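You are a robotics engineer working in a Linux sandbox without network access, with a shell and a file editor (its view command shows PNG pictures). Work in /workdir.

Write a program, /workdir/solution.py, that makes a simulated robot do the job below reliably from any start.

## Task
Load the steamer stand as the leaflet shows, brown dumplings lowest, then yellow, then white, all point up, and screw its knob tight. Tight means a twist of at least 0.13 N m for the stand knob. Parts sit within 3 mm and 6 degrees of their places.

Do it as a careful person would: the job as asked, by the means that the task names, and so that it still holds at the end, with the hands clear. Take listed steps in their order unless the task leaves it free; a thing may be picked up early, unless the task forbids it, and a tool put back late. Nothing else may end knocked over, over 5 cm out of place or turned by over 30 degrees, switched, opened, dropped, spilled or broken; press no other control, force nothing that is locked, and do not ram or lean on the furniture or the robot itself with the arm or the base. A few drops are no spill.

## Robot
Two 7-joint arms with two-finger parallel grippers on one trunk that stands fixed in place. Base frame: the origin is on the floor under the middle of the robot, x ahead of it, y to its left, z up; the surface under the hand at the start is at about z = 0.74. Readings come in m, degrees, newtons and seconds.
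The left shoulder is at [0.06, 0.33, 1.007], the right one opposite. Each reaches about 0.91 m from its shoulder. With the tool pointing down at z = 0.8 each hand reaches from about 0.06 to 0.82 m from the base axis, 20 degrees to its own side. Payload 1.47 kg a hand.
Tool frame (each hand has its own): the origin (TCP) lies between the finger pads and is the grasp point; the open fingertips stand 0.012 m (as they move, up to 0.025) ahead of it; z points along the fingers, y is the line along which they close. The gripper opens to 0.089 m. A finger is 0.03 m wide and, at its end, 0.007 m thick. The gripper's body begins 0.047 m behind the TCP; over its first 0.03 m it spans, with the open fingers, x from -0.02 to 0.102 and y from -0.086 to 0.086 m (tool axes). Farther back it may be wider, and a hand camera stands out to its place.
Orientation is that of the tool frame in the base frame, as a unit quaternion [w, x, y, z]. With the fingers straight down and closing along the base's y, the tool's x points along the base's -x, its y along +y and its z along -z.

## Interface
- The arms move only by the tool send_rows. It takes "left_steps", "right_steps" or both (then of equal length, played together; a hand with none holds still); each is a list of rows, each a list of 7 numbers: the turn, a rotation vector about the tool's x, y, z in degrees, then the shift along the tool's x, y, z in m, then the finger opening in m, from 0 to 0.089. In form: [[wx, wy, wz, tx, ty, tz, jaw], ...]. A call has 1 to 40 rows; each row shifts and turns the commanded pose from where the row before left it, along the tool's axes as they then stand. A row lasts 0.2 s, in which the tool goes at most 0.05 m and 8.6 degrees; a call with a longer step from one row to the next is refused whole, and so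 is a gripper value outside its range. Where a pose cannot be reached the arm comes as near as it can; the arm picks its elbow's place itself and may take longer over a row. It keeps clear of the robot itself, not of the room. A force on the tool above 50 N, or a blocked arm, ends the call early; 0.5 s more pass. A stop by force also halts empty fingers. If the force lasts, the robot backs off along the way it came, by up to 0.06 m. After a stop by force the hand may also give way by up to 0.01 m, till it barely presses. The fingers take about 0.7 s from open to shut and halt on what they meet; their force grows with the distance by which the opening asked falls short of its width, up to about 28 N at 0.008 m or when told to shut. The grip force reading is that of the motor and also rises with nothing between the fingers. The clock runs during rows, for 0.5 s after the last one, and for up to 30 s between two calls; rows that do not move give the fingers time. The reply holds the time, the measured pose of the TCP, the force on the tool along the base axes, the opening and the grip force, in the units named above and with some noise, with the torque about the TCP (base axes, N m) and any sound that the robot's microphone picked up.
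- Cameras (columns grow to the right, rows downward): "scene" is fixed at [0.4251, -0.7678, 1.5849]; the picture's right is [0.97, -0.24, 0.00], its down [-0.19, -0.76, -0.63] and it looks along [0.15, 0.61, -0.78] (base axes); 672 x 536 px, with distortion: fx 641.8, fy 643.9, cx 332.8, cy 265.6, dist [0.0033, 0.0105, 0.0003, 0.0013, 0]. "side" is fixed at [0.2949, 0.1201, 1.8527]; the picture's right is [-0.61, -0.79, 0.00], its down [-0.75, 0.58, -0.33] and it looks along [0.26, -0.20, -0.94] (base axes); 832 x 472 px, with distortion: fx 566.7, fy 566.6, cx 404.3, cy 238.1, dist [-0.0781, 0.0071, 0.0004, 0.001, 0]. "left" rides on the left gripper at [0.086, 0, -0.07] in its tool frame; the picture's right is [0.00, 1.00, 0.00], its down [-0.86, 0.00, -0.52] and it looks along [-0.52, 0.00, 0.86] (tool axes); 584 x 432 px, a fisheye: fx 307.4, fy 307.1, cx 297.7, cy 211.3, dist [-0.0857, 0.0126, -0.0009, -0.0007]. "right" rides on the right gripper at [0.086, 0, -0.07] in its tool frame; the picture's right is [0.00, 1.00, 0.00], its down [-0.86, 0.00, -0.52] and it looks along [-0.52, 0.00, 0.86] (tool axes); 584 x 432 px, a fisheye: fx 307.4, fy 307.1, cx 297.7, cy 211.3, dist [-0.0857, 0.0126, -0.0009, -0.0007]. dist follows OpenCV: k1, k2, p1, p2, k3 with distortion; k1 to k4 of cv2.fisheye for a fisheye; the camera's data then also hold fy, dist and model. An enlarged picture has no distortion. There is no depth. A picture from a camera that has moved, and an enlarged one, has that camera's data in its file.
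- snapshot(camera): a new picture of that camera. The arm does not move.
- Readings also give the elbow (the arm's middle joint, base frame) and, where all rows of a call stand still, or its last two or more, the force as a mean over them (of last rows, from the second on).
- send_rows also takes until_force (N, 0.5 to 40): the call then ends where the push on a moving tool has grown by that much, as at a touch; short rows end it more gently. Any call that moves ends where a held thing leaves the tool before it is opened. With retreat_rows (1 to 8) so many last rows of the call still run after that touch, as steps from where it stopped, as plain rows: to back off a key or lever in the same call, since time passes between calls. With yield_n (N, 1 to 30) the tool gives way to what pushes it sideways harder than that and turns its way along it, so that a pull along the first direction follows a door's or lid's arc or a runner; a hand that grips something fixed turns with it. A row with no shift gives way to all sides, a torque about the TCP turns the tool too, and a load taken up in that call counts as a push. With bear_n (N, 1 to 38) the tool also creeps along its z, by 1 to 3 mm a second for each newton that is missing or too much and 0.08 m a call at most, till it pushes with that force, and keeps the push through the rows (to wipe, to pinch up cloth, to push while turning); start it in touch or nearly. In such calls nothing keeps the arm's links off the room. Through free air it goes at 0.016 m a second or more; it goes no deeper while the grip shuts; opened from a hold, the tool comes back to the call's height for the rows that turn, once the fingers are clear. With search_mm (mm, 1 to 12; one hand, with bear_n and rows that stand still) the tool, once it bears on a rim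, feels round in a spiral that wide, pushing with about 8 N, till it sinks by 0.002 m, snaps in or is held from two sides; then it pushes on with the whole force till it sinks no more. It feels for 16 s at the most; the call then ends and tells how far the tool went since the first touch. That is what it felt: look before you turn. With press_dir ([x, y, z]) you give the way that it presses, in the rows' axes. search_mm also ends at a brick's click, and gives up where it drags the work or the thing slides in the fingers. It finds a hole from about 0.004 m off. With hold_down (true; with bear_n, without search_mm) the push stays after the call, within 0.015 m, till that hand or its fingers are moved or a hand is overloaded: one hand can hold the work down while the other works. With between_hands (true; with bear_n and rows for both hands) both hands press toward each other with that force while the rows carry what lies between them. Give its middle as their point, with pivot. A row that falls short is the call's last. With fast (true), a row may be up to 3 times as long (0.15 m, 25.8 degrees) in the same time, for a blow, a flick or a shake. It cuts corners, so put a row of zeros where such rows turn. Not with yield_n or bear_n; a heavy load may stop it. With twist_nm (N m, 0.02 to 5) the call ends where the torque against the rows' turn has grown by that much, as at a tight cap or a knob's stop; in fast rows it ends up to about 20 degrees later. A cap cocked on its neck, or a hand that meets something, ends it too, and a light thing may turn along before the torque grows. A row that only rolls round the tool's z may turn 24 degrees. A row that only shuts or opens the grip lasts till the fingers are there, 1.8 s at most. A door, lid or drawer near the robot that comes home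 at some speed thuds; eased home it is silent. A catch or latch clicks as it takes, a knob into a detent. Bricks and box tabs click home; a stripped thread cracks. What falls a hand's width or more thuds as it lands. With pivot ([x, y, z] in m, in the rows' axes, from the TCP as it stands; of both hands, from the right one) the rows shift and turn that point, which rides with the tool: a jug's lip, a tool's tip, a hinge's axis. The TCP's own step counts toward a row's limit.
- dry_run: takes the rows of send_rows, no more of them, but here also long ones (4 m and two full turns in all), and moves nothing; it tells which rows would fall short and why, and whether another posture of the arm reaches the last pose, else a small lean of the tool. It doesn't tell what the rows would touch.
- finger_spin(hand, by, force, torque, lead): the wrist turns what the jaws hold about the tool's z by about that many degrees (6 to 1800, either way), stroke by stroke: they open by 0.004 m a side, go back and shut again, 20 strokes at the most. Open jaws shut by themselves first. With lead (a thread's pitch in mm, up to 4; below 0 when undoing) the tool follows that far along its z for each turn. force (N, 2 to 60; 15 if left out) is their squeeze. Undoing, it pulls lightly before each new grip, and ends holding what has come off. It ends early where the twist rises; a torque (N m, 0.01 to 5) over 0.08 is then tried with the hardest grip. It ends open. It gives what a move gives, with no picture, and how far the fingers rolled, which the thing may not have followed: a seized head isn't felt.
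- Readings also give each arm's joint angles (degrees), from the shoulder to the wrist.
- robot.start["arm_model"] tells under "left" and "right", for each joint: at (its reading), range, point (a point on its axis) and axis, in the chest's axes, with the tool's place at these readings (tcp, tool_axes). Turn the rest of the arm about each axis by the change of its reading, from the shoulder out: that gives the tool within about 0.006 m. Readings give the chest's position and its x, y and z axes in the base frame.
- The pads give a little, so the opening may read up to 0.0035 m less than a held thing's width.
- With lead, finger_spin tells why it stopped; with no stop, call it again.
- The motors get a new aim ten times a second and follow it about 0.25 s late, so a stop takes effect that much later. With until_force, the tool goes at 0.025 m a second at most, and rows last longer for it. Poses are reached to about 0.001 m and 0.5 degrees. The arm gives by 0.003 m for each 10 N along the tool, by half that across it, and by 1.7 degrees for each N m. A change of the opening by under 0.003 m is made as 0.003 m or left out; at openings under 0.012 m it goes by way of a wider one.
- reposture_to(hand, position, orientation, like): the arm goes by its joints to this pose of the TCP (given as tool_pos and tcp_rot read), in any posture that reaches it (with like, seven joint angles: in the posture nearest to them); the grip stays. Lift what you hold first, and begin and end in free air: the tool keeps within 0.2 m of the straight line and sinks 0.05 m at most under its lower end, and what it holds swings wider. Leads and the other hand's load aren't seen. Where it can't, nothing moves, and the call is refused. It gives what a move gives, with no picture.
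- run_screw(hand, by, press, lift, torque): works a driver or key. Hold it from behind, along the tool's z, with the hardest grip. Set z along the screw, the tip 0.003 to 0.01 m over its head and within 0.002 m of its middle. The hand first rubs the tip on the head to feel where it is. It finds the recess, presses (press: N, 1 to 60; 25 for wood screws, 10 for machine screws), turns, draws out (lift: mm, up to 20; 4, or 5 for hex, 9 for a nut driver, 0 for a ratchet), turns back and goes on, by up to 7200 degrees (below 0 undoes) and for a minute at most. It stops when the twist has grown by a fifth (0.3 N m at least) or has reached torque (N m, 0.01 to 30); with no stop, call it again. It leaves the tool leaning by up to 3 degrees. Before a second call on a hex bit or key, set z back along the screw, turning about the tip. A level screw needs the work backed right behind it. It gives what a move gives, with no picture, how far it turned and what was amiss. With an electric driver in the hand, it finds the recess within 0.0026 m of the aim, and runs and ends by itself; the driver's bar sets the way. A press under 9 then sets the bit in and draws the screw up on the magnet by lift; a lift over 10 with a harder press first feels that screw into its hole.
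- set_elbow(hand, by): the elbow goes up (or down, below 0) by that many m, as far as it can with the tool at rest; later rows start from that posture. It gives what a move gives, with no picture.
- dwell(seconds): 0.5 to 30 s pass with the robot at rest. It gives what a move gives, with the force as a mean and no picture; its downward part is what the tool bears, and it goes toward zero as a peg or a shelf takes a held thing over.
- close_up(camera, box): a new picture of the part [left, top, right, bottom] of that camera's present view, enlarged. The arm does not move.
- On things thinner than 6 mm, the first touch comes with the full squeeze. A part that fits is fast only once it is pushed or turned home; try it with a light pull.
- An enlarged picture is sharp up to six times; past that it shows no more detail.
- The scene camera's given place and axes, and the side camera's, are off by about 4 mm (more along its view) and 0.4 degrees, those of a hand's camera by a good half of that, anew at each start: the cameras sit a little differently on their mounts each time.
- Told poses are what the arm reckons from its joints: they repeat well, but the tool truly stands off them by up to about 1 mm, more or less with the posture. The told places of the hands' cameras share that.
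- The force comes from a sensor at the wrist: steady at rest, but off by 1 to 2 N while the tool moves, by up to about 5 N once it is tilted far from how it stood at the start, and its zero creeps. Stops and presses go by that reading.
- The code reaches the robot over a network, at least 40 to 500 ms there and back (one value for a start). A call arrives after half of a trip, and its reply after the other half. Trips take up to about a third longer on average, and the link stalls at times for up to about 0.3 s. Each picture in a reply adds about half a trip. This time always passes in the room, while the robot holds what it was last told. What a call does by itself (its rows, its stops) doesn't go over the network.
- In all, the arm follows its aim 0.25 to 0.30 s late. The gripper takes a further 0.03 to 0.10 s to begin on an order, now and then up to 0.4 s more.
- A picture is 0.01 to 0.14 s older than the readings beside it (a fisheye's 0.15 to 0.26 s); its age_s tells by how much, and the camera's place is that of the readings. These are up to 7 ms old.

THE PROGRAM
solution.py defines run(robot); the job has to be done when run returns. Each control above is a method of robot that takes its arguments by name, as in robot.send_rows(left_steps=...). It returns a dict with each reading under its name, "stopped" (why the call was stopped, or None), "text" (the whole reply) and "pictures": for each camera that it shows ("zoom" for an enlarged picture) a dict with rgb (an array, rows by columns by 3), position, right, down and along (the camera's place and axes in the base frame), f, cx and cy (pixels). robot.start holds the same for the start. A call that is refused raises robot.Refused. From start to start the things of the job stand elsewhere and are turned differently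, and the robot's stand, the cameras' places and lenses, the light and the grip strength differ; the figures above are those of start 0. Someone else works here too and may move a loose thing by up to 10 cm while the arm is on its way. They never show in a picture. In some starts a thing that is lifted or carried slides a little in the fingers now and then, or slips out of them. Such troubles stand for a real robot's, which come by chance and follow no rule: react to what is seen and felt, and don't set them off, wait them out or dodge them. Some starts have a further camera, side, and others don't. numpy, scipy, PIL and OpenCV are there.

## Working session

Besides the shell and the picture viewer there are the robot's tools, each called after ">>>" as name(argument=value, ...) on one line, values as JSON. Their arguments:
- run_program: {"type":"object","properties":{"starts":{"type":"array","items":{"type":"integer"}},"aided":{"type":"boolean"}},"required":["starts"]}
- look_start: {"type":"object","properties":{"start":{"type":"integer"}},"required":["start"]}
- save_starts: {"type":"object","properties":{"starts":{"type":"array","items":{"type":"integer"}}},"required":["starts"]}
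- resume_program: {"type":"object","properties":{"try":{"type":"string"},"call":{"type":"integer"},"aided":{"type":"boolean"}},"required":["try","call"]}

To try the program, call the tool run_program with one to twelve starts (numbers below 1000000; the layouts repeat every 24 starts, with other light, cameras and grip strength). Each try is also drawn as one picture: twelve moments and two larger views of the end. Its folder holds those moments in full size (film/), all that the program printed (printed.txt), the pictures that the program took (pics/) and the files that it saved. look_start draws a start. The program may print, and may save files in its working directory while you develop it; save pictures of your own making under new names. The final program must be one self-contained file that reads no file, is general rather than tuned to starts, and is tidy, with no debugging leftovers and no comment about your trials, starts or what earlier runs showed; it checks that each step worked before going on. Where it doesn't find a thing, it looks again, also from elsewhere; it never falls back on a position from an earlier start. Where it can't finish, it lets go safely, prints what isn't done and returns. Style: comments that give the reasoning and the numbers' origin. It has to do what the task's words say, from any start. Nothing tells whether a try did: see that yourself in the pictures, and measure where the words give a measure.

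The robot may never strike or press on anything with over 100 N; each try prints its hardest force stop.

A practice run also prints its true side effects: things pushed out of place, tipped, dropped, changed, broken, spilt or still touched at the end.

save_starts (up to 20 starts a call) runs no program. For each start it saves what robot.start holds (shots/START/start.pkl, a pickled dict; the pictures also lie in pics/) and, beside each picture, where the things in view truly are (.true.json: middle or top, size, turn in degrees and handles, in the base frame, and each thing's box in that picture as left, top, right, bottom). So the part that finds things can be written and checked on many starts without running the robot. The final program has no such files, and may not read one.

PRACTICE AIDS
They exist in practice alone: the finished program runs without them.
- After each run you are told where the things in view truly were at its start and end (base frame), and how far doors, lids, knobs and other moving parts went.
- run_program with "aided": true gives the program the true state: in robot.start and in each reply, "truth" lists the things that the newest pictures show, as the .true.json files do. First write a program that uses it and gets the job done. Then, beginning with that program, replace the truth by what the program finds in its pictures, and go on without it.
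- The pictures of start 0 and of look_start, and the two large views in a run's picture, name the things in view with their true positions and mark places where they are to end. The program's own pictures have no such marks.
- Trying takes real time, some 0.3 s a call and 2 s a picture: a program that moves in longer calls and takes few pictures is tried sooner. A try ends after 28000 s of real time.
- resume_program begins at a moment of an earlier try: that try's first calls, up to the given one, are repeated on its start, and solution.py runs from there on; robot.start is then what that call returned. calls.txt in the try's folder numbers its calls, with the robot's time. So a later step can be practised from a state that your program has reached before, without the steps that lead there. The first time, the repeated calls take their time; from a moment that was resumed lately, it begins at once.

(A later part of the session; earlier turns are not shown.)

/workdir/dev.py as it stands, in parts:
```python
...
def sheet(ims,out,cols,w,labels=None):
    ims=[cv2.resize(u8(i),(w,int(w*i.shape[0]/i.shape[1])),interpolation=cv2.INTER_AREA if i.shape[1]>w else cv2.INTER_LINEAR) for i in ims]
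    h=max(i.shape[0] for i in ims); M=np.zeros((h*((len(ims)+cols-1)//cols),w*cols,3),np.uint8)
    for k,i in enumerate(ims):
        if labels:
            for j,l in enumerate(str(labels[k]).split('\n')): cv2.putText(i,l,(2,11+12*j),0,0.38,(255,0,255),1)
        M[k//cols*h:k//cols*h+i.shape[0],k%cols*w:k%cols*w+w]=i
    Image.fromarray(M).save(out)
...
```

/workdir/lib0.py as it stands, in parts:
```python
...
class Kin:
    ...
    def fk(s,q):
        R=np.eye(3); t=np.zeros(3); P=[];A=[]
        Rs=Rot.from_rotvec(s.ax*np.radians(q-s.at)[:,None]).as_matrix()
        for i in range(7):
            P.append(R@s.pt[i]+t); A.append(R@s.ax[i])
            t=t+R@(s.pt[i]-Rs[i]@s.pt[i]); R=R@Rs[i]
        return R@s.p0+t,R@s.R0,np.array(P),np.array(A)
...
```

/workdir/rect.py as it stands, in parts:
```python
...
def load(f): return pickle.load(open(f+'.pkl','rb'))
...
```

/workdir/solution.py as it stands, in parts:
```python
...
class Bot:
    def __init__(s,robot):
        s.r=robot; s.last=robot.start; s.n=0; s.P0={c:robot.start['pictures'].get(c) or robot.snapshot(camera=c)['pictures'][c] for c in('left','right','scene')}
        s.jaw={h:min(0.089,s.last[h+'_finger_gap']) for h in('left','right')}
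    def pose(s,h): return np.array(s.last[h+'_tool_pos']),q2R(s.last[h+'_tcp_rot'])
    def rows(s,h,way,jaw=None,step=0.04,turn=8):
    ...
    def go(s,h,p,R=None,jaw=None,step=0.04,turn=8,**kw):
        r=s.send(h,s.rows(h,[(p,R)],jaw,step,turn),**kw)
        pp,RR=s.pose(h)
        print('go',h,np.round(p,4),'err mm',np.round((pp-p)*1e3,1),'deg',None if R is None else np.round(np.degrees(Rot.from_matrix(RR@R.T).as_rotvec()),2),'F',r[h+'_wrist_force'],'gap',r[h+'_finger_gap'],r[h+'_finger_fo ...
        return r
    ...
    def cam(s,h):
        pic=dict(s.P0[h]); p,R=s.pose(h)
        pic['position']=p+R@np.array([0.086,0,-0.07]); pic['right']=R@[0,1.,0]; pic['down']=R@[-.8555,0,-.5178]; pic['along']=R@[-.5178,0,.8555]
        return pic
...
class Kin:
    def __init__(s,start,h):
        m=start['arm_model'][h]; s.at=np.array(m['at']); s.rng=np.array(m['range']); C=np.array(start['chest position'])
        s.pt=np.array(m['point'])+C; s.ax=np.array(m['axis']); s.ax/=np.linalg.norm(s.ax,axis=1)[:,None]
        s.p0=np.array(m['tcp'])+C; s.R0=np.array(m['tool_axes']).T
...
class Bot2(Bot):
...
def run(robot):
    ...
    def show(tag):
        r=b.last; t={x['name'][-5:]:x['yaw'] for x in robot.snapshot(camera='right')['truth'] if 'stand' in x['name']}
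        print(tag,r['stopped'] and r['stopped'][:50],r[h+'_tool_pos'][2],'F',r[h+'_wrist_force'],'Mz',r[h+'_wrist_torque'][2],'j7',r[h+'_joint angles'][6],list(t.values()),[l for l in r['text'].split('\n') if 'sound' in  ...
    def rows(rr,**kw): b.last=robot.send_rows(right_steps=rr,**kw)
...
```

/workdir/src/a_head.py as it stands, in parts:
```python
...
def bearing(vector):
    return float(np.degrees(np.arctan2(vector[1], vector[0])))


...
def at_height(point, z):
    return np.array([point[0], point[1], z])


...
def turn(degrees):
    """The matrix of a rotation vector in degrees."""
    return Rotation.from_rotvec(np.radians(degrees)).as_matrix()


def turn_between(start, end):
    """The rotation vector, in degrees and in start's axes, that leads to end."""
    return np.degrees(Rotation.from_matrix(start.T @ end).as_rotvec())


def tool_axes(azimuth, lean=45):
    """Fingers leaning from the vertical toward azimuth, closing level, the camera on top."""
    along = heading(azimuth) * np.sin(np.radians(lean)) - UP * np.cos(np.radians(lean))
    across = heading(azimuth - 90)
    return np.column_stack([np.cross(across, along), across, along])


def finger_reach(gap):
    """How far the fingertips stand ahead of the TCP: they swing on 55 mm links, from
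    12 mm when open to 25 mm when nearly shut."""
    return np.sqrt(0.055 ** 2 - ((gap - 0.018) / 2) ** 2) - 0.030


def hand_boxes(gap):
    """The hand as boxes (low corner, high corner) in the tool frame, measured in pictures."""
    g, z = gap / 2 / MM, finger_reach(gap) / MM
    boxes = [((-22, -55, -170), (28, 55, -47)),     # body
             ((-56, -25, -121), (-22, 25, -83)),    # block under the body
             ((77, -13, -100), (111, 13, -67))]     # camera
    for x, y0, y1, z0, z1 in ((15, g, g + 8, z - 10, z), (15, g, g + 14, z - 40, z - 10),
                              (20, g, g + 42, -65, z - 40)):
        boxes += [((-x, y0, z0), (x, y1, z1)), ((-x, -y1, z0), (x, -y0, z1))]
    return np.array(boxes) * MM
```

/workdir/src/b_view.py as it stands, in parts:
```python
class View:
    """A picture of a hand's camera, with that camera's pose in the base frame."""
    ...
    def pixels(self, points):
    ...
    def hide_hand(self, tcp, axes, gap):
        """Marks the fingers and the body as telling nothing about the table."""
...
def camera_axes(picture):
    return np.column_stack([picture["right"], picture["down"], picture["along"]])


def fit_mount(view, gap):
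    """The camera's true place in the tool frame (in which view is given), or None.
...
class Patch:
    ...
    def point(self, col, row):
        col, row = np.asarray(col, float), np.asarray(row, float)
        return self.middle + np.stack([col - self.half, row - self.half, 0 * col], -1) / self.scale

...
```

View /workdir/m1.png

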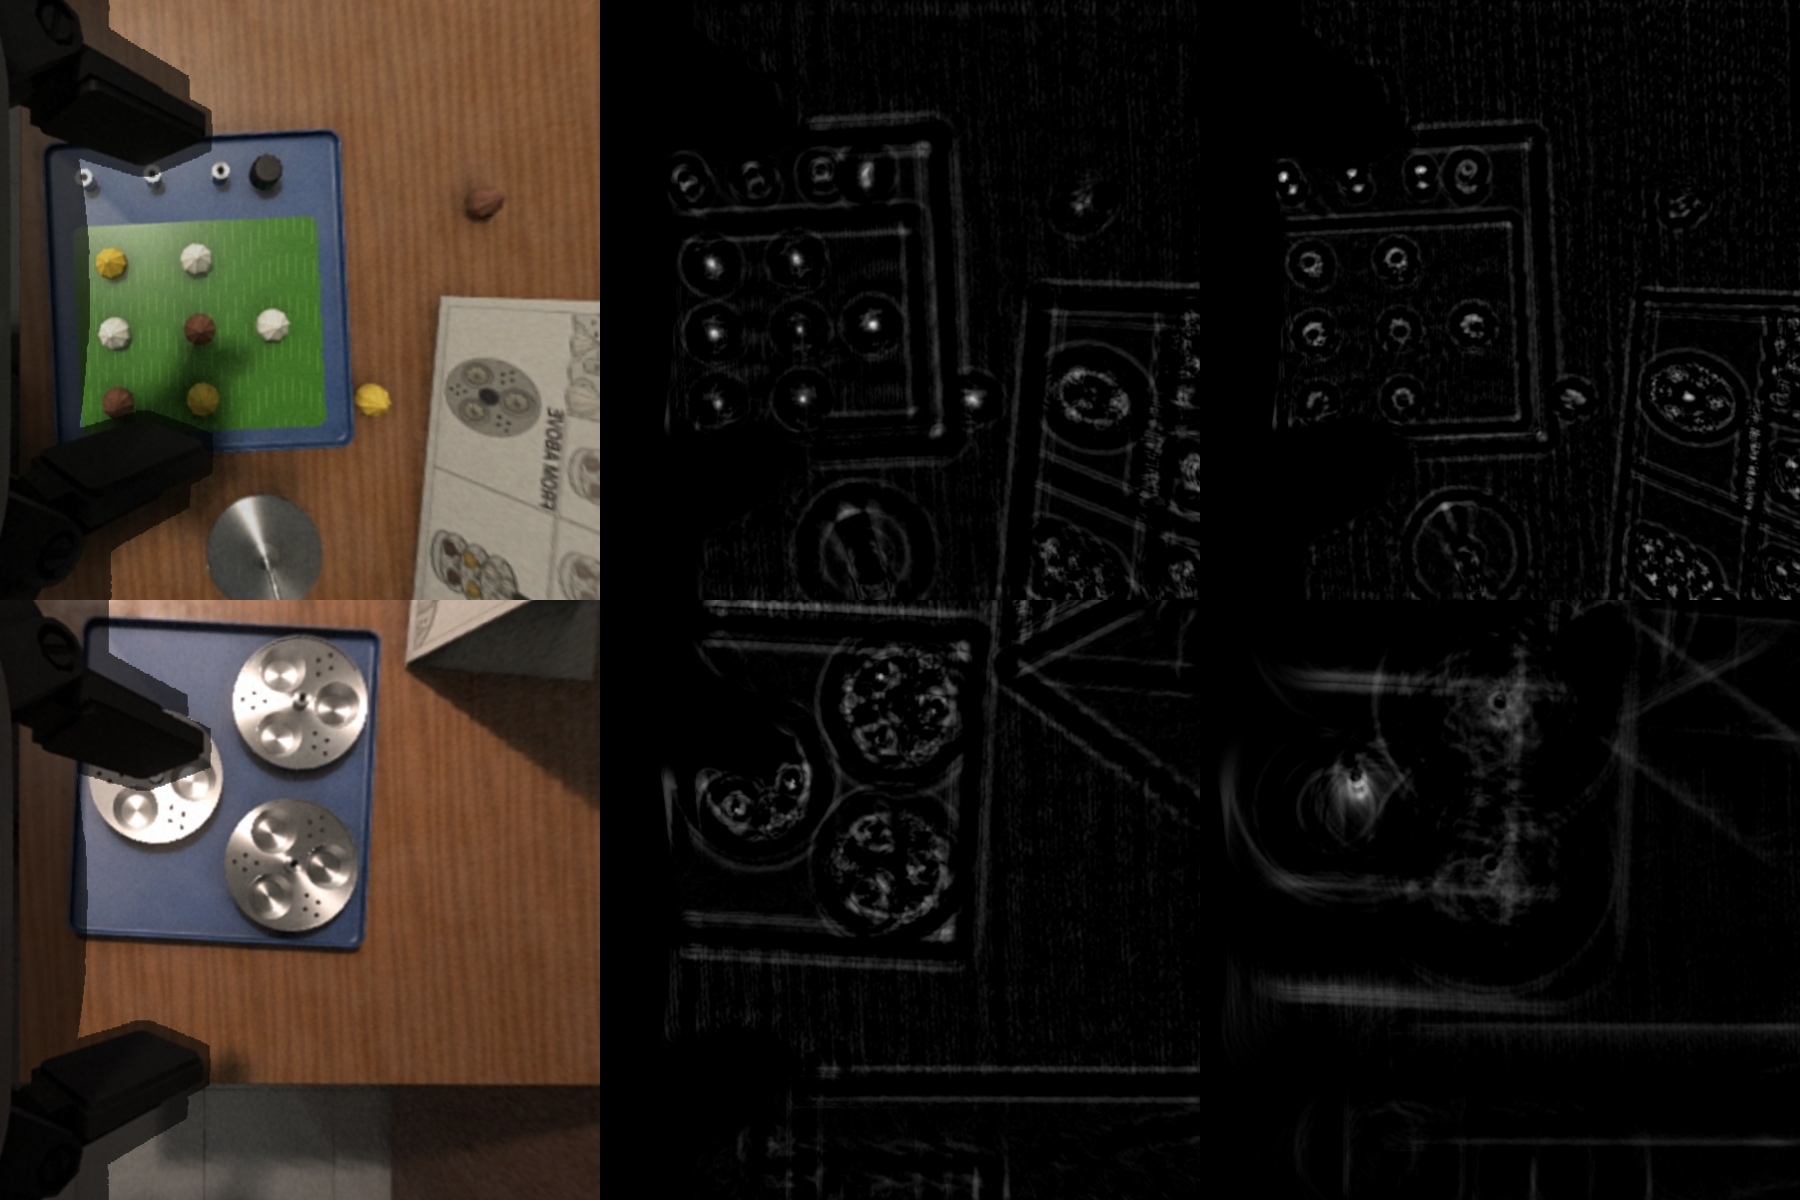

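```bash
cd /workdir; cat > t5.py <<'EOF'
exec(open('rect.py').read())
import json,glob
st=pickle.load(open('shots/0/start.pkl','rb')); K=Kin(st,'right'); np.set_printoptions(precision=4,suppress=True)
print(K.rng.T); p,R,P,A=K.fk(np.zeros(7)); print(p,R); print(np.c_[P,A])
for s in range(16):
    T={}
    for f in glob.glob(f'shots/{s}/pics/*.true.json'):
        j=json.load(open(f)); j=j if isinstance(j,list) else j.get('things',j)
        for t in j: T[(t['name'],tuple(t['centre']))]=t
    c=[k[1] for k in T if 'steamer stand' in k[0]][0]
    print(s,c,'dR %.3f dL %.3f'%(np.hypot(c[0]-.06,c[1]+.33),np.hypot(c[0]-.06,c[1]-.33)),'far dumpling %.3f'%max(np.hypot(k[1][0]-.06,k[1][1]+.33) for k in T if 'dump' in k[0]),'plates',[round(np.hypot(k[1][0]-.06,k[1][1]-.33),2) for k in T if 'plate' in k[0]])
E=[pickle.load(open(f,'rb'))['read'] for f in glob.glob('runs/007_start0/*.pkl')]
print('elbow z',sorted(round(r['right_elbow'][2],2) for r in E)[:30])
EOF
python3 t5.py
```

```text
[[-175. -116. -175.   -3. -175.  -95. -175.]
 [ 175.  118.  175.  181.  175.  178.  175.]]
[-0.041  -0.3299  1.8893] [[-1.     -0.0001  0.0001]
 [ 0.0001 -1.      0.0001]
 [ 0.0001  0.0001  1.    ]]
[[ 0.06   -0.33    1.007   0.      0.      1.    ]
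 [ 0.06   -0.33    1.007   0.      1.      0.    ]
 [ 0.06   -0.33    1.3    -0.0001 -0.      1.    ]
 [ 0.1125 -0.33    1.3     0.0001  1.      0.    ]
 [ 0.035  -0.33    1.6425 -0.0001  0.      1.    ]
 [ 0.035  -0.33    1.6425  0.      1.     -0.    ]
 [-0.041  -0.3299  1.7395  0.0001  0.0001  1.    ]]
0 (0.645, -0.067, 0.819) dR 0.641 dL 0.707 far dumpling 0.809 plates [np.float64(0.49), np.float64(0.61), np.float64(0.65)]
1 (0.628, 0.048, 0.819) dR 0.682 dL 0.634 far dumpling 0.645 plates [np.float64(0.48), np.float64(0.61), np.float64(0.63)]
2 (0.664, 0.071, 0.819) dR 0.725 dL 0.657 far dumpling 0.810 plates [np.float64(0.51), np.float64(0.64), np.float64(0.66)]
3 (0.551, -0.021, 0.819) dR 0.580 dL 0.604 far dumpling 0.680 plates [np.float64(0.42), np.float64(0.57), np.float64(0.58)]
4 (0.61, 0.127, 0.819) dR 0.715 dL 0.586 far dumpling 0.749 plates [np.float64(0.48), np.float64(0.64), np.float64(0.61)]
5 (0.594, 0.107, 0.819) dR 0.690 dL 0.579 far dumpling 0.778 plates [np.float64(0.48), np.float64(0.63), np.float64(0.61)]
6 (0.608, 0.077, 0.819) dR 0.683 dL 0.604 far dumpling 0.828 plates [np.float64(0.5), np.float64(0.64), np.float64(0.64)]
7 (0.557, 0.131, 0.819) dR 0.678 dL 0.535 far dumpling 0.729 plates [np.float64(0.46), np.float64(0.61), np.float64(0.59)]
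8 (0.648, 0.028, 0.819) dR 0.688 dL 0.661 far dumpling 0.718 plates [np.float64(0.45), np.float64(0.58), np.float64(0.6)]
9 (0.529, 0.09, 0.819) dR 0.630 dL 0.527 far dumpling 0.608 plates [np.float64(0.4), np.float64(0.54), np.float64(0.54)]
10 (0.568, 0.082, 0.819) dR 0.654 dL 0.565 far dumpling 0.628 plates [np.float64(0.47), np.float64(0.68), np.float64(0.61)]
11 (0.681, 0.068, 0.819) dR 0.738 dL 0.674 far dumpling 0.786 plates [np.float64(0.53), np.float64(0.7), np.float64(0.68)]
12 (0.62, 0.078, 0.819) dR 0.693 dL 0.614 far dumpling 0.755 plates [np.float64(0.47), np.float64(0.62), np.float64(0.63)]
13 (0.609, 0.01, 0.819) dR 0.646 dL 0.635 far dumpling 0.814 plates [np.float64(0.47), np.float64(0.63), np.float64(0.63)]
14 (0.66, -0.049, 0.819) dR 0.663 dL 0.710 far dumpling 0.743 plates [np.float64(0.53), np.float64(0.66), np.float64(0.68)]
15 (0.65, 0.143, 0.819) dR 0.756 dL 0.619 far dumpling 0.765 plates [np.float64(0.55), np.float64(0.7), np.float64(0.67)]
elbow z [1.07, 1.08, 1.08, 1.09, 1.09, 1.1, 1.1, 1.13, 1.14, 1.19, 1.19, 1.19, 1.2, 1.2, 1.21, 1.22, 1.22, 1.22, 1.22, 1.23, 1.23, 1.23, 1.23, 1.24, 1.24, 1.25, 1.25, 1.25, 1.25, 1.25]
```

```bash
cd /workdir; cat > src/d_arm.py <<'EOF'


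class Stuck(Exception):
    """The job cannot go on."""


class Mishap(Exception):
    """A step went wrong in a way that another look and another try may mend."""


class Arm:
    """One arm with its gripper and camera."""

    def __init__(self, robot, side):
        self.robot, self.side = robot, side
        self.note(robot.start)
        self.shoulder = np.add(robot.start["arm_model"][side]["point"][0], robot.start["chest position"])
        self.aim = (self.tcp, self.axes)    # the commanded pose, from which rows go on
        self.jaw = min(self.gap, OPEN)
        self.mount = None

    def note(self, reply):
        w, x, y, z = reply[self.side + "_tcp_rot"]
        self.axes = Rotation.from_quat([x, y, z, w]).as_matrix()
        self.tcp = np.array(reply[self.side + "_tool_pos"])
        self.force = np.array(reply[self.side + "_wrist_force"])
        self.torque = np.array(reply[self.side + "_wrist_torque"])
        self.gap = reply[self.side + "_finger_gap"]
        self.squeeze = reply[self.side + "_finger_force"]
        self.joints = reply[self.side + "_joint angles"]
        self.reply = reply
        return reply

    def send(self, rows, **limits):
        """Plays rows; tells whether they all ran."""
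        for first in range(0, len(rows), 40):
            steps = [[float(value) for value in row] for row in rows[first:first + 40]]
            if self.note(self.robot.send_rows(**{self.side + "_steps": steps}, **limits))["stopped"]:
                return False
        return True

    def move(self, *poses, step=0.04, **limits):
        """Goes straight from pose to pose (TCP, axes); tells whether it went all the way."""
        rows, (tcp, axes) = [], self.aim
        for goal, goal_axes in poses:
            spin = turn_between(axes, goal_axes)
            count = int(max(np.linalg.norm(goal - tcp) / step, np.linalg.norm(spin) / 8) + 1)
            for k in range(count):
                shift = (axes @ turn(spin * k / count)).T @ (goal - tcp) / count
                rows.append([*spin / count, *shift, self.jaw])
            tcp, axes = goal, goal_axes
        done = self.send(rows, **limits) and np.linalg.norm(self.tcp - tcp) < 0.008
        # The joints have about 0.7 mm of play, so a full correction overshoots: only half
        # of what is missed is put down to the aim, and made good by the next move.
        share = 0.5 if done else 1
        self.aim = (tcp + share * (self.tcp - tcp), axes @ turn(share * turn_between(axes, self.axes)))
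        return done

    def grip(self, jaw):
        self.jaw = jaw
        self.send([[0, 0, 0, 0, 0, 0, jaw]])

    def reposture(self, tcp, axes):
        x, y, z, w = Rotation.from_matrix(axes).as_quat()
        self.note(self.robot.reposture_to(hand=self.side, position=[float(v) for v in tcp],
                                          orientation=[float(v) for v in (w, x, y, z)],
                                          like=[0, -10, 0, 150, 0, -10, 0]))
        self.aim = (self.tcp, self.axes)

    def calibrate(self, picture):
        """Fits the camera's mount to a picture of the open fingers; tells whether it could."""
        self.lens, self.mount_axes = picture, self.axes.T @ camera_axes(picture)
        told = self.axes.T @ (picture["position"] - self.tcp)
        self.mount = fit_mount(View(picture, told, self.mount_axes), self.gap)
        return self.mount is not None

    def look(self, point, half):
        """An enlarged view of what lies within about half of point."""
        wide = View(self.lens, self.tcp + self.axes @ self.mount, self.axes @ self.mount_axes)
        size = self.lens["rgb"].shape[1::-1]
        reach = np.clip(self.lens["f"] * np.arctan(half / np.linalg.norm(point - wide.place)), 40, 200)
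        middle = np.clip(wide.pixels(point), reach, np.array(size) - reach)
        box = [int(v) for v in (*middle - reach, *middle + reach)]
        picture = self.note(self.robot.close_up(camera=self.side, box=box))["pictures"]["zoom"]
        self.axes = camera_axes(picture) @ self.mount_axes.T    # finer than the quaternion
        view = View(picture, self.tcp + self.axes @ self.mount, camera_axes(picture))
        view.hide_hand(self.tcp, self.axes, self.gap)
        return view
EOF
cat > exp/log.py <<'EOF'

import pickle as _pk, sys as _sys
_N=[0]; _TAG=['']
_look=Arm.look
def _logged(self,point,half):
    v=_look(self,point,half); _N[0]+=1
    tag=_TAG[0] or _sys._getframe(1).f_code.co_name
    rd={k:x for k,x in self.reply.items() if k not in('pictures','text')}
    _pk.dump(dict(picture=v.picture,place=v.place,axes=v.axes,tcp=self.tcp,R=self.axes,gap=self.gap,read=rd,point=point,half=half,side=self.side,mount=self.mount),open('v%03d_%s.pkl'%(_N[0],tag),'wb'))
    return v
Arm.look=_logged
EOF
cat > exp/c1.py <<'EOF'
OPEN=0.089
def pose_for(G,az,gap,lean=45):
    R=tool_axes(az,lean); return np.array(G)-R@[-0.015,0,finger_reach(gap)],R
def run(robot):
    L,Rr=Arm(robot,'left'),Arm(robot,'right'); T={}
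    def look(a,P,half,tag):
        _TAG[0]=tag; a.look(np.array(P,float),half)
        for t in a.reply['truth']: T[t['name'],tuple(np.round(t['centre'],2))]=t
    for a in(L,Rr): print(a.calibrate(robot.start['pictures'][a.side]),a.mount)
    for a,y in((L,.33),(Rr,-.33)): a.reposture([.5,y,1.02],tool_axes(0,30))
    for a,spots in((Rr,[(.5,-.38),(.5,-.13),(.72,-.13),(.72,-.38)]),(L,[(.5,.33),(.5,.12),(.7,.12),(.7,.33)])):
        for x,y in spots:
            R=tool_axes(0,30); ok=a.move((np.array([x,y,1.11])-R@a.mount,R)); print(ok,a.joints)
            look(a,[a.tcp[0]+.06,y,.75],.25,'survey')
        a.move((np.array([.5,a.shoulder[1],1.0]),R))
    print(robot.dry_run(right_steps=[[0,0,0,0,0,.1,.08],[0,0,0,.5,0,0,.08]]))
    get=lambda n:[np.array(t['centre']) for k,t in T.items() if n in k[0]]
    az=lambda a,P:bearing(P-a.shoulder)
    st=get('steamer stand')[0]
    def hover(a,P,z,half,tag,jaw,da=0):
        a.jaw=jaw; p,R=pose_for(at_height(P,z),az(a,P)+da,.03)
        ok=a.move((at_height(a.tcp,.97),a.aim[1]),(at_height(p,.97),R),(p,R))
        if not ok: print(tag,a.reply['stopped'],a.reply['text'][-300:])
        look(a,at_height(P,.755),half,tag)
    for P in get('plate')[:2]: hover(L,P,.83,.09,'plate',.089)
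    hover(L,st,.935,.1,'stand',.089); hover(L,st,.918,.1,'stand2',.05); look(L,at_height(st,.899),.02,'tip')
    L.move((at_height(L.tcp,1.0),L.aim[1]),(np.array([.5,.33,1.0]),tool_axes(0,30)))
    for c in('brown','yellow','white'):
        D=sorted(get(c),key=lambda P:-P[0])
        for P in D[:2 if c=='brown' else 1]: hover(Rr,P,.795,.065,c,.07,25*(P[0]<.55))
    hover(Rr,get('sleeve')[0],.795,.065,'sleeve',.07,45)
    Rr.move((at_height(Rr.tcp,1.0),Rr.aim[1]))
EOF
cat src/a_head.py src/b_view.py src/d_arm.py exp/log.py exp/c1.py > solution.py
```

```text
(no output)
```

>>> run_program(starts=[1,4], aided=true)

```text
start 1: the program crashed; ended at 9 s after 4 calls; force stops 0; side effects: none; picture: runs/014_start1/film.png
truly, at the start (base frame, m): steamer stand middle [0.628, 0.048, 0.819], turned -89.0 degrees; steamer plate middle [0.536, 0.312, 0.755], turned -85.0 degrees; brown dumpling middle [0.493, -0.084, 0.759], turned 90.0 degrees; brown dumpling middle [0.579, -0.153, 0.759], turned 130.0 degrees; brown dumpling middle [0.65, -0.127, 0.759], turned 98.0 degrees; spacer sleeve middle [0.474, -0.307, 0.755], turned 90.0 degrees; steamer plate middle [0.665, 0.405, 0.755], turned -85.0 degrees; yellow dumpling middle [0.578, -0.083, 0.759], turned 99.0 degrees; yellow dumpling middle [0.65, -0.281, 0.759], turned 96.0 degrees; yellow dumpling middle [0.494, -0.224, 0.759], turned 179.0 degrees; spacer sleeve middle [0.54, -0.307, 0.755], turned 90.0 degrees; steamer plate middle [0.681, 0.246, 0.755], turned -85.0 degrees; white dumpling middle [0.647, -0.062, 0.759], turned -148.0 degrees; white dumpling middle [0.494, -0.154, 0.759], turned 148.0 degrees; white dumpling middle [0.579, -0.223, 0.759], turned -172.0 degrees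; spacer sleeve middle [0.606, -0.306, 0.755], turned 90.0 degrees
truly, at the end (base frame, m): steamer stand middle [0.628, 0.048, 0.819], turned -89.0 degrees; steamer plate middle [0.536, 0.312, 0.755], turned -85.0 degrees; brown dumpling middle [0.493, -0.084, 0.759], turned 90.0 degrees; brown dumpling middle [0.579, -0.153, 0.759], turned 130.0 degrees; brown dumpling middle [0.65, -0.127, 0.759], turned 98.0 degrees; spacer sleeve middle [0.474, -0.307, 0.755], turned 90.0 degrees; steamer plate middle [0.665, 0.405, 0.755], turned -85.0 degrees; yellow dumpling middle [0.578, -0.083, 0.759], turned 99.0 degrees; yellow dumpling middle [0.65, -0.281, 0.759], turned 96.0 degrees; yellow dumpling middle [0.494, -0.224, 0.759], turned 179.0 degrees; spacer sleeve middle [0.54, -0.307, 0.755], turned 90.0 degrees; steamer plate middle [0.681, 0.246, 0.755], turned -85.0 degrees; white dumpling middle [0.647, -0.062, 0.759], turned -148.0 degrees; white dumpling middle [0.494, -0.154, 0.759], turned 148.0 degrees; white dumpling middle [0.579, -0.223, 0.759], turned -172.0 degrees; spacer sleeve middle [0.606, -0.306, 0.755], turned 90.0 degrees
True [ 0.08873073  0.0010873  -0.07480602]
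True [ 0.08428686  0.00078974 -0.07101106]
True [-0.8, -34.2, -7.5, 152.6, 0.1, 31.7, -8.2]
Traceback (most recent call last):
  File "solution.py", line 317, in run
    look(a,[a.tcp[0]+.06,y,.75],.25,'survey')
    ~~~~^^^^^^^^^^^^^^^^^^^^^^^^^^^^^^^^^^^^^
  File "solution.py", line 310, in look
    _TAG[0]=tag; a.look(np.array(P,float),half)
                 ~~~~~~^^^^^^^^^^^^^^^^^^^^^^^^
  File "solution.py", line 298, in _logged
    v=_look(self,point,half); _N[0]+=1
  File "solution.py", line 288, in look
    picture = self.note(self.robot.close_up(camera=self.side, box=box))["pictures"]["zoom"]
              ~~~~~~~~~^^^^^^^^^^^^^^^^^^^^^^^^^^^^^^^^^^^^^^^^^^^^^^^^
  File "solution.py", line 227, in note
    w, x, y, z = reply[self.side + "_tcp_rot"]
                 ~~~~~^^^^^^^^^^^^^^^^^^^^^^^^
KeyError: 'right_tcp_rot'

start 4: the program crashed; ended at 10 s after 4 calls; force stops 0; side effects: none; picture: runs/014_start4/film.png
truly, at the start (base frame, m): steamer stand middle [0.61, 0.127, 0.819], turned -74.0 degrees; steamer plate middle [0.536, 0.417, 0.755], turned -91.0 degrees; brown dumpling middle [0.488, -0.031, 0.759], turned 89.0 degrees; brown dumpling middle [0.571, -0.103, 0.759], turned 129.0 degrees; brown dumpling middle [0.687, -0.225, 0.759], turned 109.0 degrees; spacer sleeve middle [0.462, -0.253, 0.755], turned 89.0 degrees; steamer plate middle [0.675, 0.494, 0.755], turned -91.0 degrees; yellow dumpling middle [0.573, -0.033, 0.759], turned 98.0 degrees; yellow dumpling middle [0.756, -0.054, 0.755], turned -80.0 degrees; yellow dumpling middle [0.484, -0.171, 0.759], turned 178.0 degrees; spacer sleeve middle [0.528, -0.255, 0.755], turned 89.0 degrees; steamer plate middle [0.673, 0.334, 0.755], turned -91.0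 degrees; white dumpling middle [0.695, -0.084, 0.759], turned 164.0 degrees; white dumpling middle [0.486, -0.101, 0.759], turned 147.0 degrees; white dumpling middle [0.569, -0.173, 0.759], turned -173.0 degrees; spacer sleeve middle [0.594, -0.257, 0.755], turned 89.0 degrees
truly, at the end (base frame, m): steamer stand middle [0.61, 0.127, 0.819], turned -74.0 degrees; steamer plate middle [0.536, 0.417, 0.755], turned -91.0 degrees; brown dumpling middle [0.488, -0.031, 0.759], turned 89.0 degrees; brown dumpling middle [0.571, -0.103, 0.759], turned 129.0 degrees; brown dumpling middle [0.687, -0.225, 0.759], turned 109.0 degrees; spacer sleeve middle [0.462, -0.253, 0.755], turned 89.0 degrees; steamer plate middle [0.675, 0.494, 0.755], turned -91.0 degrees; yellow dumpling middle [0.573, -0.033, 0.759], turned 98.0 degrees; yellow dumpling middle [0.756, -0.054, 0.755], turned -80.0 degrees; yellow dumpling middle [0.484, -0.171, 0.759], turned 178.0 degrees; spacer sleeve middle [0.528, -0.255, 0.755], turned 89.0 degrees; steamer plate middle [0.673, 0.334, 0.755], turned -91.0 degrees; white dumpling middle [0.695, -0.084, 0.759], turned 164.0 degrees; white dumpling middle [0.486, -0.101, 0.759], turned 147.0 degrees; white dumpling middle [0.569, -0.173, 0.759], turned -173.0 degrees; spacer sleeve middle [0.594, -0.257, 0.755], turned 89.0 degrees
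True [ 0.08688762  0.00308054 -0.07293643]
True [ 0.08703265 -0.00238123 -0.0729852 ]
True [-0.6, -34.4, -8.2, 153.3, -0.4, 31.0, -8.4]
Traceback (most recent call last):
  File "solution.py", line 317, in run
    look(a,[a.tcp[0]+.06,y,.75],.25,'survey')
    ~~~~^^^^^^^^^^^^^^^^^^^^^^^^^^^^^^^^^^^^^
  File "solution.py", line 310, in look
    _TAG[0]=tag; a.look(np.array(P,float),half)
                 ~~~~~~^^^^^^^^^^^^^^^^^^^^^^^^
  File "solution.py", line 298, in _logged
    v=_look(self,point,half); _N[0]+=1
  File "solution.py", line 288, in look
    picture = self.note(self.robot.close_up(camera=self.side, box=box))["pictures"]["zoom"]
              ~~~~~~~~~^^^^^^^^^^^^^^^^^^^^^^^^^^^^^^^^^^^^^^^^^^^^^^^^
  File "solution.py", line 227, in note
    w, x, y, z = reply[self.side + "_tcp_rot"]
                 ~~~~~^^^^^^^^^^^^^^^^^^^^^^^^
KeyError: 'right_tcp_rot'
```

```bash
cd /workdir; ls runs | tail -3; ls runs/014*
```

```text
013_start0
014_start1
014_start4
runs/014_start1:
calls.txt
film
film.png
pics
printed.txt
solution.py

runs/014_start4:
calls.txt
film
film.png
pics
printed.txt
solution.py
```

```bash
cd /workdir; python3 - <<'EOF'
s=open('src/d_arm.py').read()
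s=s.replace('picture = self.note(self.robot.close_up(camera=self.side, box=box))["pictures"]["zoom"]','picture = self.robot.close_up(camera=self.side, box=box)["pictures"]["zoom"]')
open('src/d_arm.py','w').write(s)
s=open('exp/log.py').read()
s=s.replace("    v=_look(self,point,half); _N[0]+=1\n","""    rb=self.robot
    class Spy:
        def close_up(s,**k):
            r=rb.close_up(**k); self.truth=r.get('truth',[]); return r
    self.robot=Spy(); v=_look(self,point,half); self.robot=rb; _N[0]+=1
""").replace("read=rd,","read=rd,truth=self.truth,")
open('exp/log.py','w').write(s)
s=open('exp/c1.py').read().replace("a.reply['truth']","a.truth"); open('exp/c1.py','w').write(s)
EOF
cat src/a_head.py src/b_view.py src/d_arm.py exp/log.py exp/c1.py > solution.py
```

```text
(no output)
```

>>> run_program(starts=[4], aided=true)

```text
start 4: the program ran to its end; ended at 76 s after 42 calls; force stops 0; side effects: none; picture: runs/015_start4/film.png
truly, at the start (base frame, m): steamer stand middle [0.61, 0.127, 0.819], turned -74.0 degrees; steamer plate middle [0.536, 0.417, 0.755], turned -91.0 degrees; brown dumpling middle [0.488, -0.031, 0.759], turned 89.0 degrees; brown dumpling middle [0.571, -0.103, 0.759], turned 129.0 degrees; brown dumpling middle [0.687, -0.225, 0.759], turned 109.0 degrees; spacer sleeve middle [0.462, -0.253, 0.755], turned 89.0 degrees; steamer plate middle [0.675, 0.494, 0.755], turned -91.0 degrees; yellow dumpling middle [0.573, -0.033, 0.759], turned 98.0 degrees; yellow dumpling middle [0.756, -0.054, 0.755], turned -80.0 degrees; yellow dumpling middle [0.484, -0.171, 0.759], turned 178.0 degrees; spacer sleeve middle [0.528, -0.255, 0.755], turned 89.0 degrees; steamer plate middle [0.673, 0.334, 0.755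], turned -91.0 degrees; white dumpling middle [0.695, -0.084, 0.759], turned 164.0 degrees; white dumpling middle [0.486, -0.101, 0.759], turned 147.0 degrees; white dumpling middle [0.569, -0.173, 0.759], turned -173.0 degrees; spacer sleeve middle [0.594, -0.257, 0.755], turned 89.0 degrees
truly, at the end (base frame, m): steamer stand middle [0.61, 0.127, 0.819], turned -74.0 degrees; steamer plate middle [0.536, 0.417, 0.755], turned -91.0 degrees; brown dumpling middle [0.488, -0.031, 0.759], turned 89.0 degrees; brown dumpling middle [0.571, -0.103, 0.759], turned 129.0 degrees; brown dumpling middle [0.687, -0.225, 0.759], turned 109.0 degrees; spacer sleeve middle [0.462, -0.253, 0.755], turned 89.0 degrees; steamer plate middle [0.675, 0.494, 0.755], turned -91.0 degrees; yellow dumpling middle [0.573, -0.033, 0.759], turned 98.0 degrees; yellow dumpling middle [0.756, -0.054, 0.755], turned -80.0 degrees; yellow dumpling middle [0.484, -0.171, 0.759], turned 178.0 degrees; spacer sleeve middle [0.528, -0.255, 0.755], turned 89.0 degrees; steamer plate middle [0.673, 0.334, 0.755], turned -91.0 degrees; white dumpling middle [0.695, -0.084, 0.759], turned 164.0 degrees; white dumpling middle [0.486, -0.101, 0.759], turned 147.0 degrees; white dumpling middle [0.569, -0.173, 0.759], turned -173.0 degrees; spacer sleeve middle [0.594, -0.257, 0.755], turned 89.0 degrees
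row 2 (row 2: the arm is stretched; short by 0.158 m and 0.0 degrees; no clear posture reaches the last pose from here)', 'truth': [{'name': 'steamer stand', 'centre': [0.61, 0.127, 0.819], 'size': [0.12, 0.12, 0.159], 'yaw': -74.0, 'tilt': 0, 'foot_top_z': [0.74, 0.899]}, {'name': 'steamer plate', 'centre': [0.536, 0.417, 0.755], 'size': [0.131, 0.129, 0.022], 'yaw': -91.0, 'tilt': 0, 'foot_top_z': [0.744, 0.766]}, {'name': 'brown dumpling', 'centre': [0.488, -0.031, 0.759], 'size': [0.032, 0.032, 0.031], 'yaw': 89.0, 'tilt': 0, 'foot_top_z': [0.744, 0.775]}, {'name': 'brown dumpling', 'centre': [0.571, -0.103, 0.759], 'size': [0.032, 0.032, 0.031], 'yaw': 129.0, 'tilt': 0, 'foot_top_z': [0.744, 0.775]}, {'name': 'brown dumpling', 'centre': [0.687, -0.225, 0.759], 'size': [0.032, 0.032, 0.031], 'yaw': 109.0, 'tilt': 0, 'foot_top_z': [0.744, 0.775]}, {'name': 'spacer sleeve', 'centre': [0.462, -0.253, 0.755], 'size': [0.016, 0.016, 0.022], 'yaw': 89.0, 'tilt': 0, 'foot_top_z': [0.744, 0.766]}, {'name': 'steamer plate', 'centre': [0.675, 0.494, 0.755], 'size': [0.131, 0.129, 0.022], 'yaw': -91.0, 'tilt': 0, 'foot_top_z': [0.744, 0.766]}, {'name': 'yellow dumpling', 'centre': [0.573, -0.033, 0.759], 'size': [0.032, 0.032, 0.031], 'yaw': 98.0, 'tilt': 0, 'foot_top_z': [0.744, 0.775]}, {'name': 'yellow dumpling', 'centre': [0.756, -0.054, 0.755], 'size': [0.032, 0.032, 0.031], 'yaw': -80.0, 'tilt': 0, 'foot_top_z': [0.74, 0.771]}, {'name': 'yellow dumpling', 'centre': [0.484, -0.171, 0.759], 'size': [0.032, 0.032, 0.031], 'yaw': 178.0, 'tilt': 0, 'foot_top_z': [0.744, 0.775]}, {'name': 'spacer sleeve', 'centre': [0.528, -0.255, 0.755], 'size': [0.016, 0.016, 0.022], 'yaw': 89.0, 'tilt': 0, 'foot_top_z': [0.744, 0.766]}, {'name': 'steamer plate', 'centre': [0.673, 0.334, 0.755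], 'size': [0.131, 0.129, 0.022], 'yaw': -91.0, 'tilt': 0, 'foot_top_z': [0.744, 0.766]}, {'name': 'white dumpling', 'centre': [0.695, -0.084, 0.759], 'size': [0.032, 0.032, 0.031], 'yaw': 164.0, 'tilt': 0, 'foot_top_z': [0.744, 0.775]}, {'name': 'white dumpling', 'centre': [0.486, -0.101, 0.759], 'size': [0.032, 0.032, 0.031], 'yaw': 147.0, 'tilt': 0, 'foot_top_z': [0.744, 0.775]}, {'name': 'white dumpling', 'centre': [0.569, -0.173, 0.759], 'size': [0.032, 0.032, 0.031], 'yaw': -173.0, 'tilt': 0, 'foot_top_z': [0.744, 0.775]}, {'name': 'spacer sleeve', 'centre': [0.594, -0.257, 0.755], 'size': [0.016, 0.016, 0.022], 'yaw': 89.0, 'tilt': 0, 'foot_top_z': [0.744, 0.766]}], 'pictures': {}}
```

```bash
cd /workdir; ls runs/015*; cat runs/015*/printed.txt | cut -c1-1500
```

```text
calls.txt
film
film.png
pics
printed.txt
solution.py
v001_survey.pkl
v002_survey.pkl
v003_survey.pkl
v004_survey.pkl
v005_survey.pkl
v006_survey.pkl
v007_survey.pkl
v008_survey.pkl
v009_plate.pkl
v010_plate.pkl
v011_stand.pkl
v012_stand2.pkl
v013_tip.pkl
v014_brown.pkl
v015_brown.pkl
v016_yellow.pkl
v017_white.pkl
v018_sleeve.pkl
True [ 0.08688762  0.00308054 -0.07293643]
True [ 0.08703265 -0.00238123 -0.0729852 ]
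True [-1.4, -34.4, -7.4, 153.4, 0.4, 31.1, -8.7]
True [-1.2, -25.8, 30.7, 143.4, -3.2, 32.9, 32.5]
True [-8.6, 18.6, 32.1, 100.6, -32.4, 38.9, 41.1]
True [-34.4, 11.0, 30.6, 110.8, -5.5, 29.9, -1.7]
True [0.2, -34.9, -0.7, 154.0, -0.4, 30.9, -0.4]
True [-0.5, -24.9, 31.0, 142.3, -4.2, 33.3, 34.3]
True [-8.5, 14.9, 32.5, 104.9, -30.8, 37.5, 41.8]
True [-28.3, 6.4, 28.7, 115.9, -6.1, 28.6, 3.9]
{'stopped': None, 'text': 'right hand would fall short: row 2 (row 2: the arm is stretched; short by 0.158 m and 0.0 degrees; no clear posture reaches the last pose from here)', 'right hand would fall short': 'row 2 (row 2: the arm is stretched; short by 0.158 m and 0.0 degrees; no clear posture reaches the last pose from here)', 'truth': [{'name': 'steamer stand', 'centre': [0.61, 0.127, 0.819], 'size': [0.12, 0.12, 0.159], 'yaw': -74.0, 'tilt': 0, 'foot_top_z': [0.74, 0.899]}, {'name': 'steamer plate', 'centre': [0.536, 0.417, 0.755], 'size': [0.131, 0.129, 0.022], 'yaw': -91.0, 'tilt': 0, 'foot_top_z': [0.744, 0.766]}, {'name': 'brown dumpling', 'centre': [0.488, -0.031, 0.759], 'size': [0.032, 0.032, 0.031], 'yaw': 89.0, 'tilt': 0, 'foot_top_z': [0.744, 0.775]}, {'name': 'brown dumpling', 'centre': [0.571, -0.103, 0.759], 'size': [0.032, 0.032, 0.031], 'yaw': 129.0, 'tilt': 0, 'foot_top_z': [0.744, 0.775]}, {'name': 'brown dumpling', 'centre': [0.687, -0.225, 0.759], 'size': [0.032, 0.032, 0.031], 'yaw': 109.0, 'tilt': 0, 'foot_top_z': [0.744, 0.775]}, {'name': 'spacer sleeve', 'centre': [0.462, -0.253, 0.755], 'size': [0.016, 0.016, 0.022], 'yaw': 89.0, 'tilt': 0, 'foot_top_z': [0.744, 0.766]}, {'name': 'steamer plate', 'centre': [0.675, 0.494, 0.755], 'size': [0.131, 0.129, 0.022], 'yaw': -91.0, 'tilt': 0, 'foot_top_z': [0.744, 0.766]}, {'name': 'yellow dumpling', 'centre': [0.573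, -0.033, 0.759], 'size': [0.032, 0.032, 0.031], 'yaw': 98.0, 'tilt': 0, 'foot_top_z': [0.7
```

```bash
cd /workdir; cat >> dev.py <<'EOF'
def new(f):
    d=pickle.load(open(f,'rb')); v=View(d['picture'],d['place'],d['axes']); v.hide_hand(d['tcp'],d['R'],d['gap']); v.d=d; v.name=f[5:-4]; return v
def truth(v,n): return [t for t in v.d['truth'] if n in t['name']]
def G(pat): return sorted(glob.glob('runs/'+pat+'.pkl'))
EOF
python3 - <<'EOF'
import sys; sys.path.insert(0,'/workdir')
from dev import *
V=[new(f) for f in G('015*/v*')]
sheet([v.rgb*(0.6+0.4*v.free[...,None]) for v in V],'m1.png',6,320,[v.name[-14:] for v in V]); print([(v.rgb.shape,round(v.picture['f'])) for v in V])
EOF
sed -i '/dry_run/d' exp/c1.py; cat src/a_head.py src/b_view.py src/d_arm.py exp/log.py exp/c1.py > solution.py
```

```text
[((584, 584, 3), 290), ((584, 584, 3), 290), ((584, 584, 3), 290), ((584, 584, 3), 292), ((584, 584, 3), 290), ((584, 584, 3), 292), ((584, 584, 3), 294), ((584, 584, 3), 290), ((584, 584, 3), 544), ((584, 584, 3), 544), ((584, 584, 3), 798), ((584, 584, 3), 747), ((584, 584, 3), 2007), ((584, 584, 3), 665), ((584, 584, 3), 663), ((584, 584, 3), 668), ((584, 584, 3), 666), ((584, 584, 3), 666)]
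```

View /workdir/m1.png

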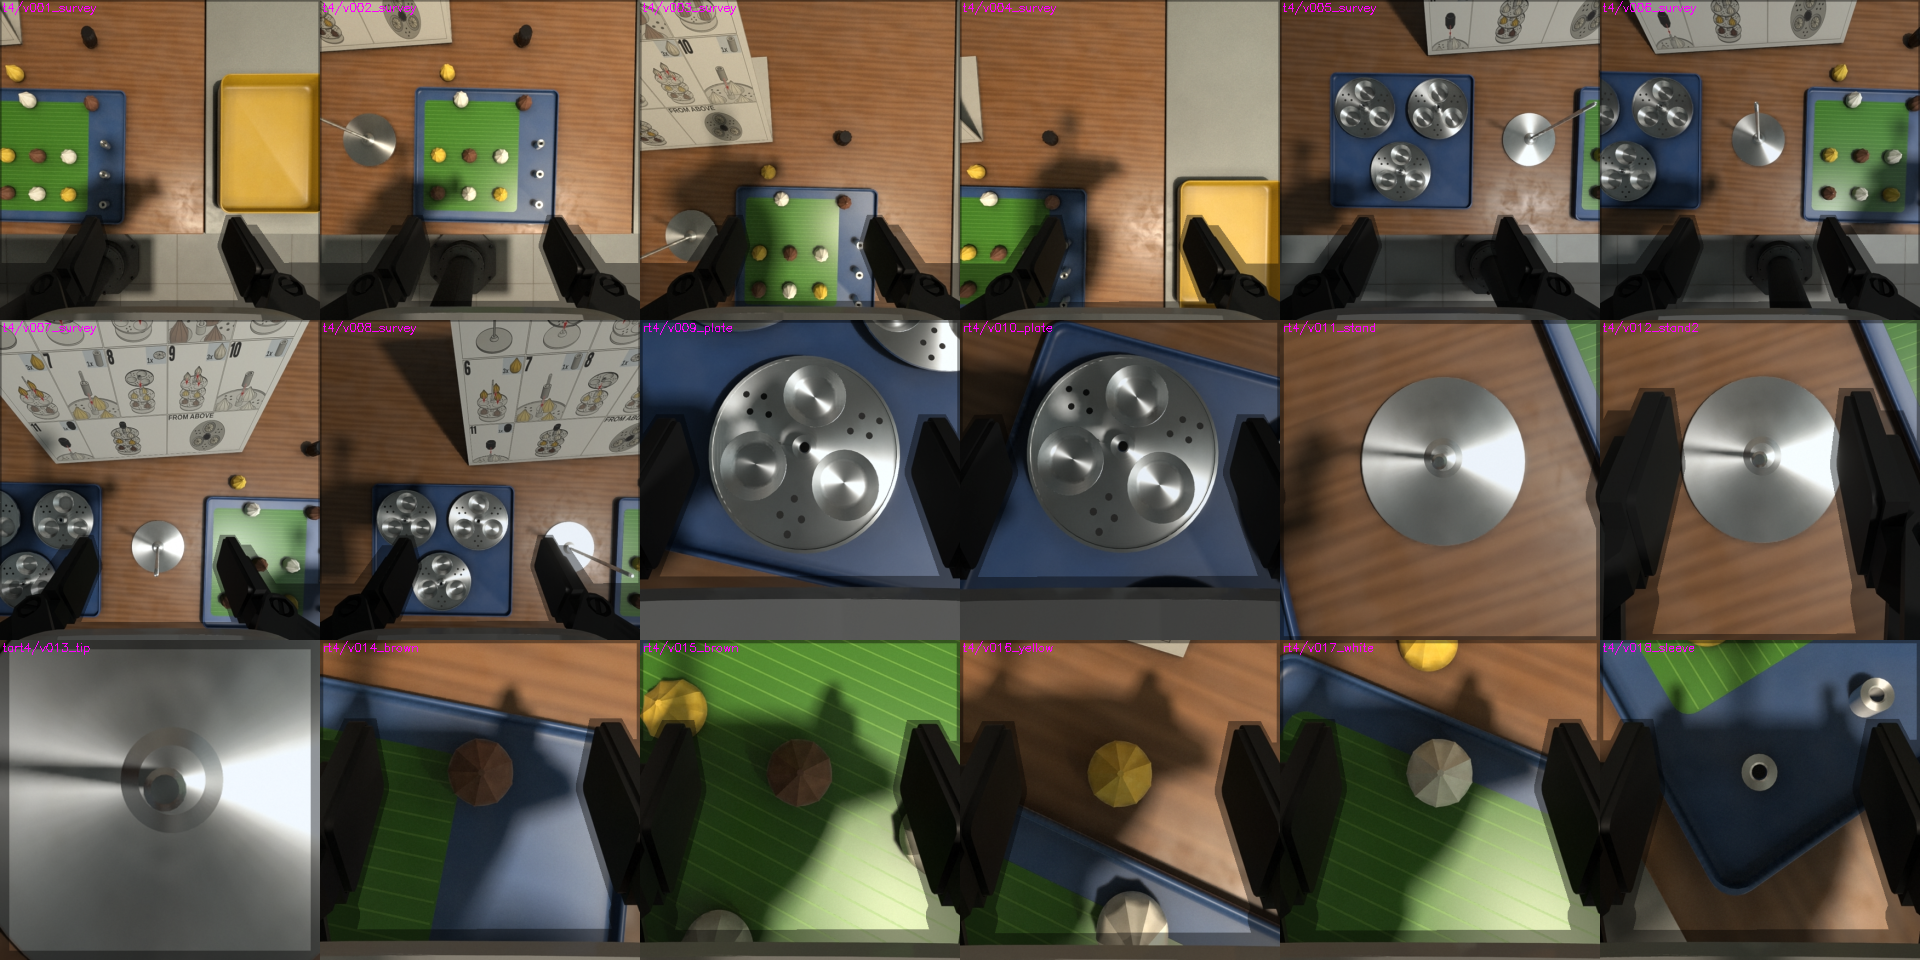

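```bash
cd /workdir; sed -i "s/look(a,\[a.tcp\[0\]+.06,y,.75\],.25,'survey')/look(a,[x+.08,y,.75],.18,'survey')/; s/(.5,-.38),(.5,-.13),(.72,-.13),(.72,-.38)/(.49,-.36),(.49,-.12),(.7,-.12),(.7,-.36)/; s/(.5,.33),(.5,.12),(.7,.12),(.7,.33)/(.49,.36),(.49,.12),(.7,.12),(.7,.36)/; s/; print(ok,a.joints)//; s/print(a.calibrate(robot.start\['pictures'\]\[a.side\]),a.mount)/a.calibrate(robot.start['pictures'][a.side])/" exp/c1.py; cat src/a_head.py src/b_view.py src/d_arm.py exp/log.py exp/c1.py > solution.py
```

```text
(no output)
```

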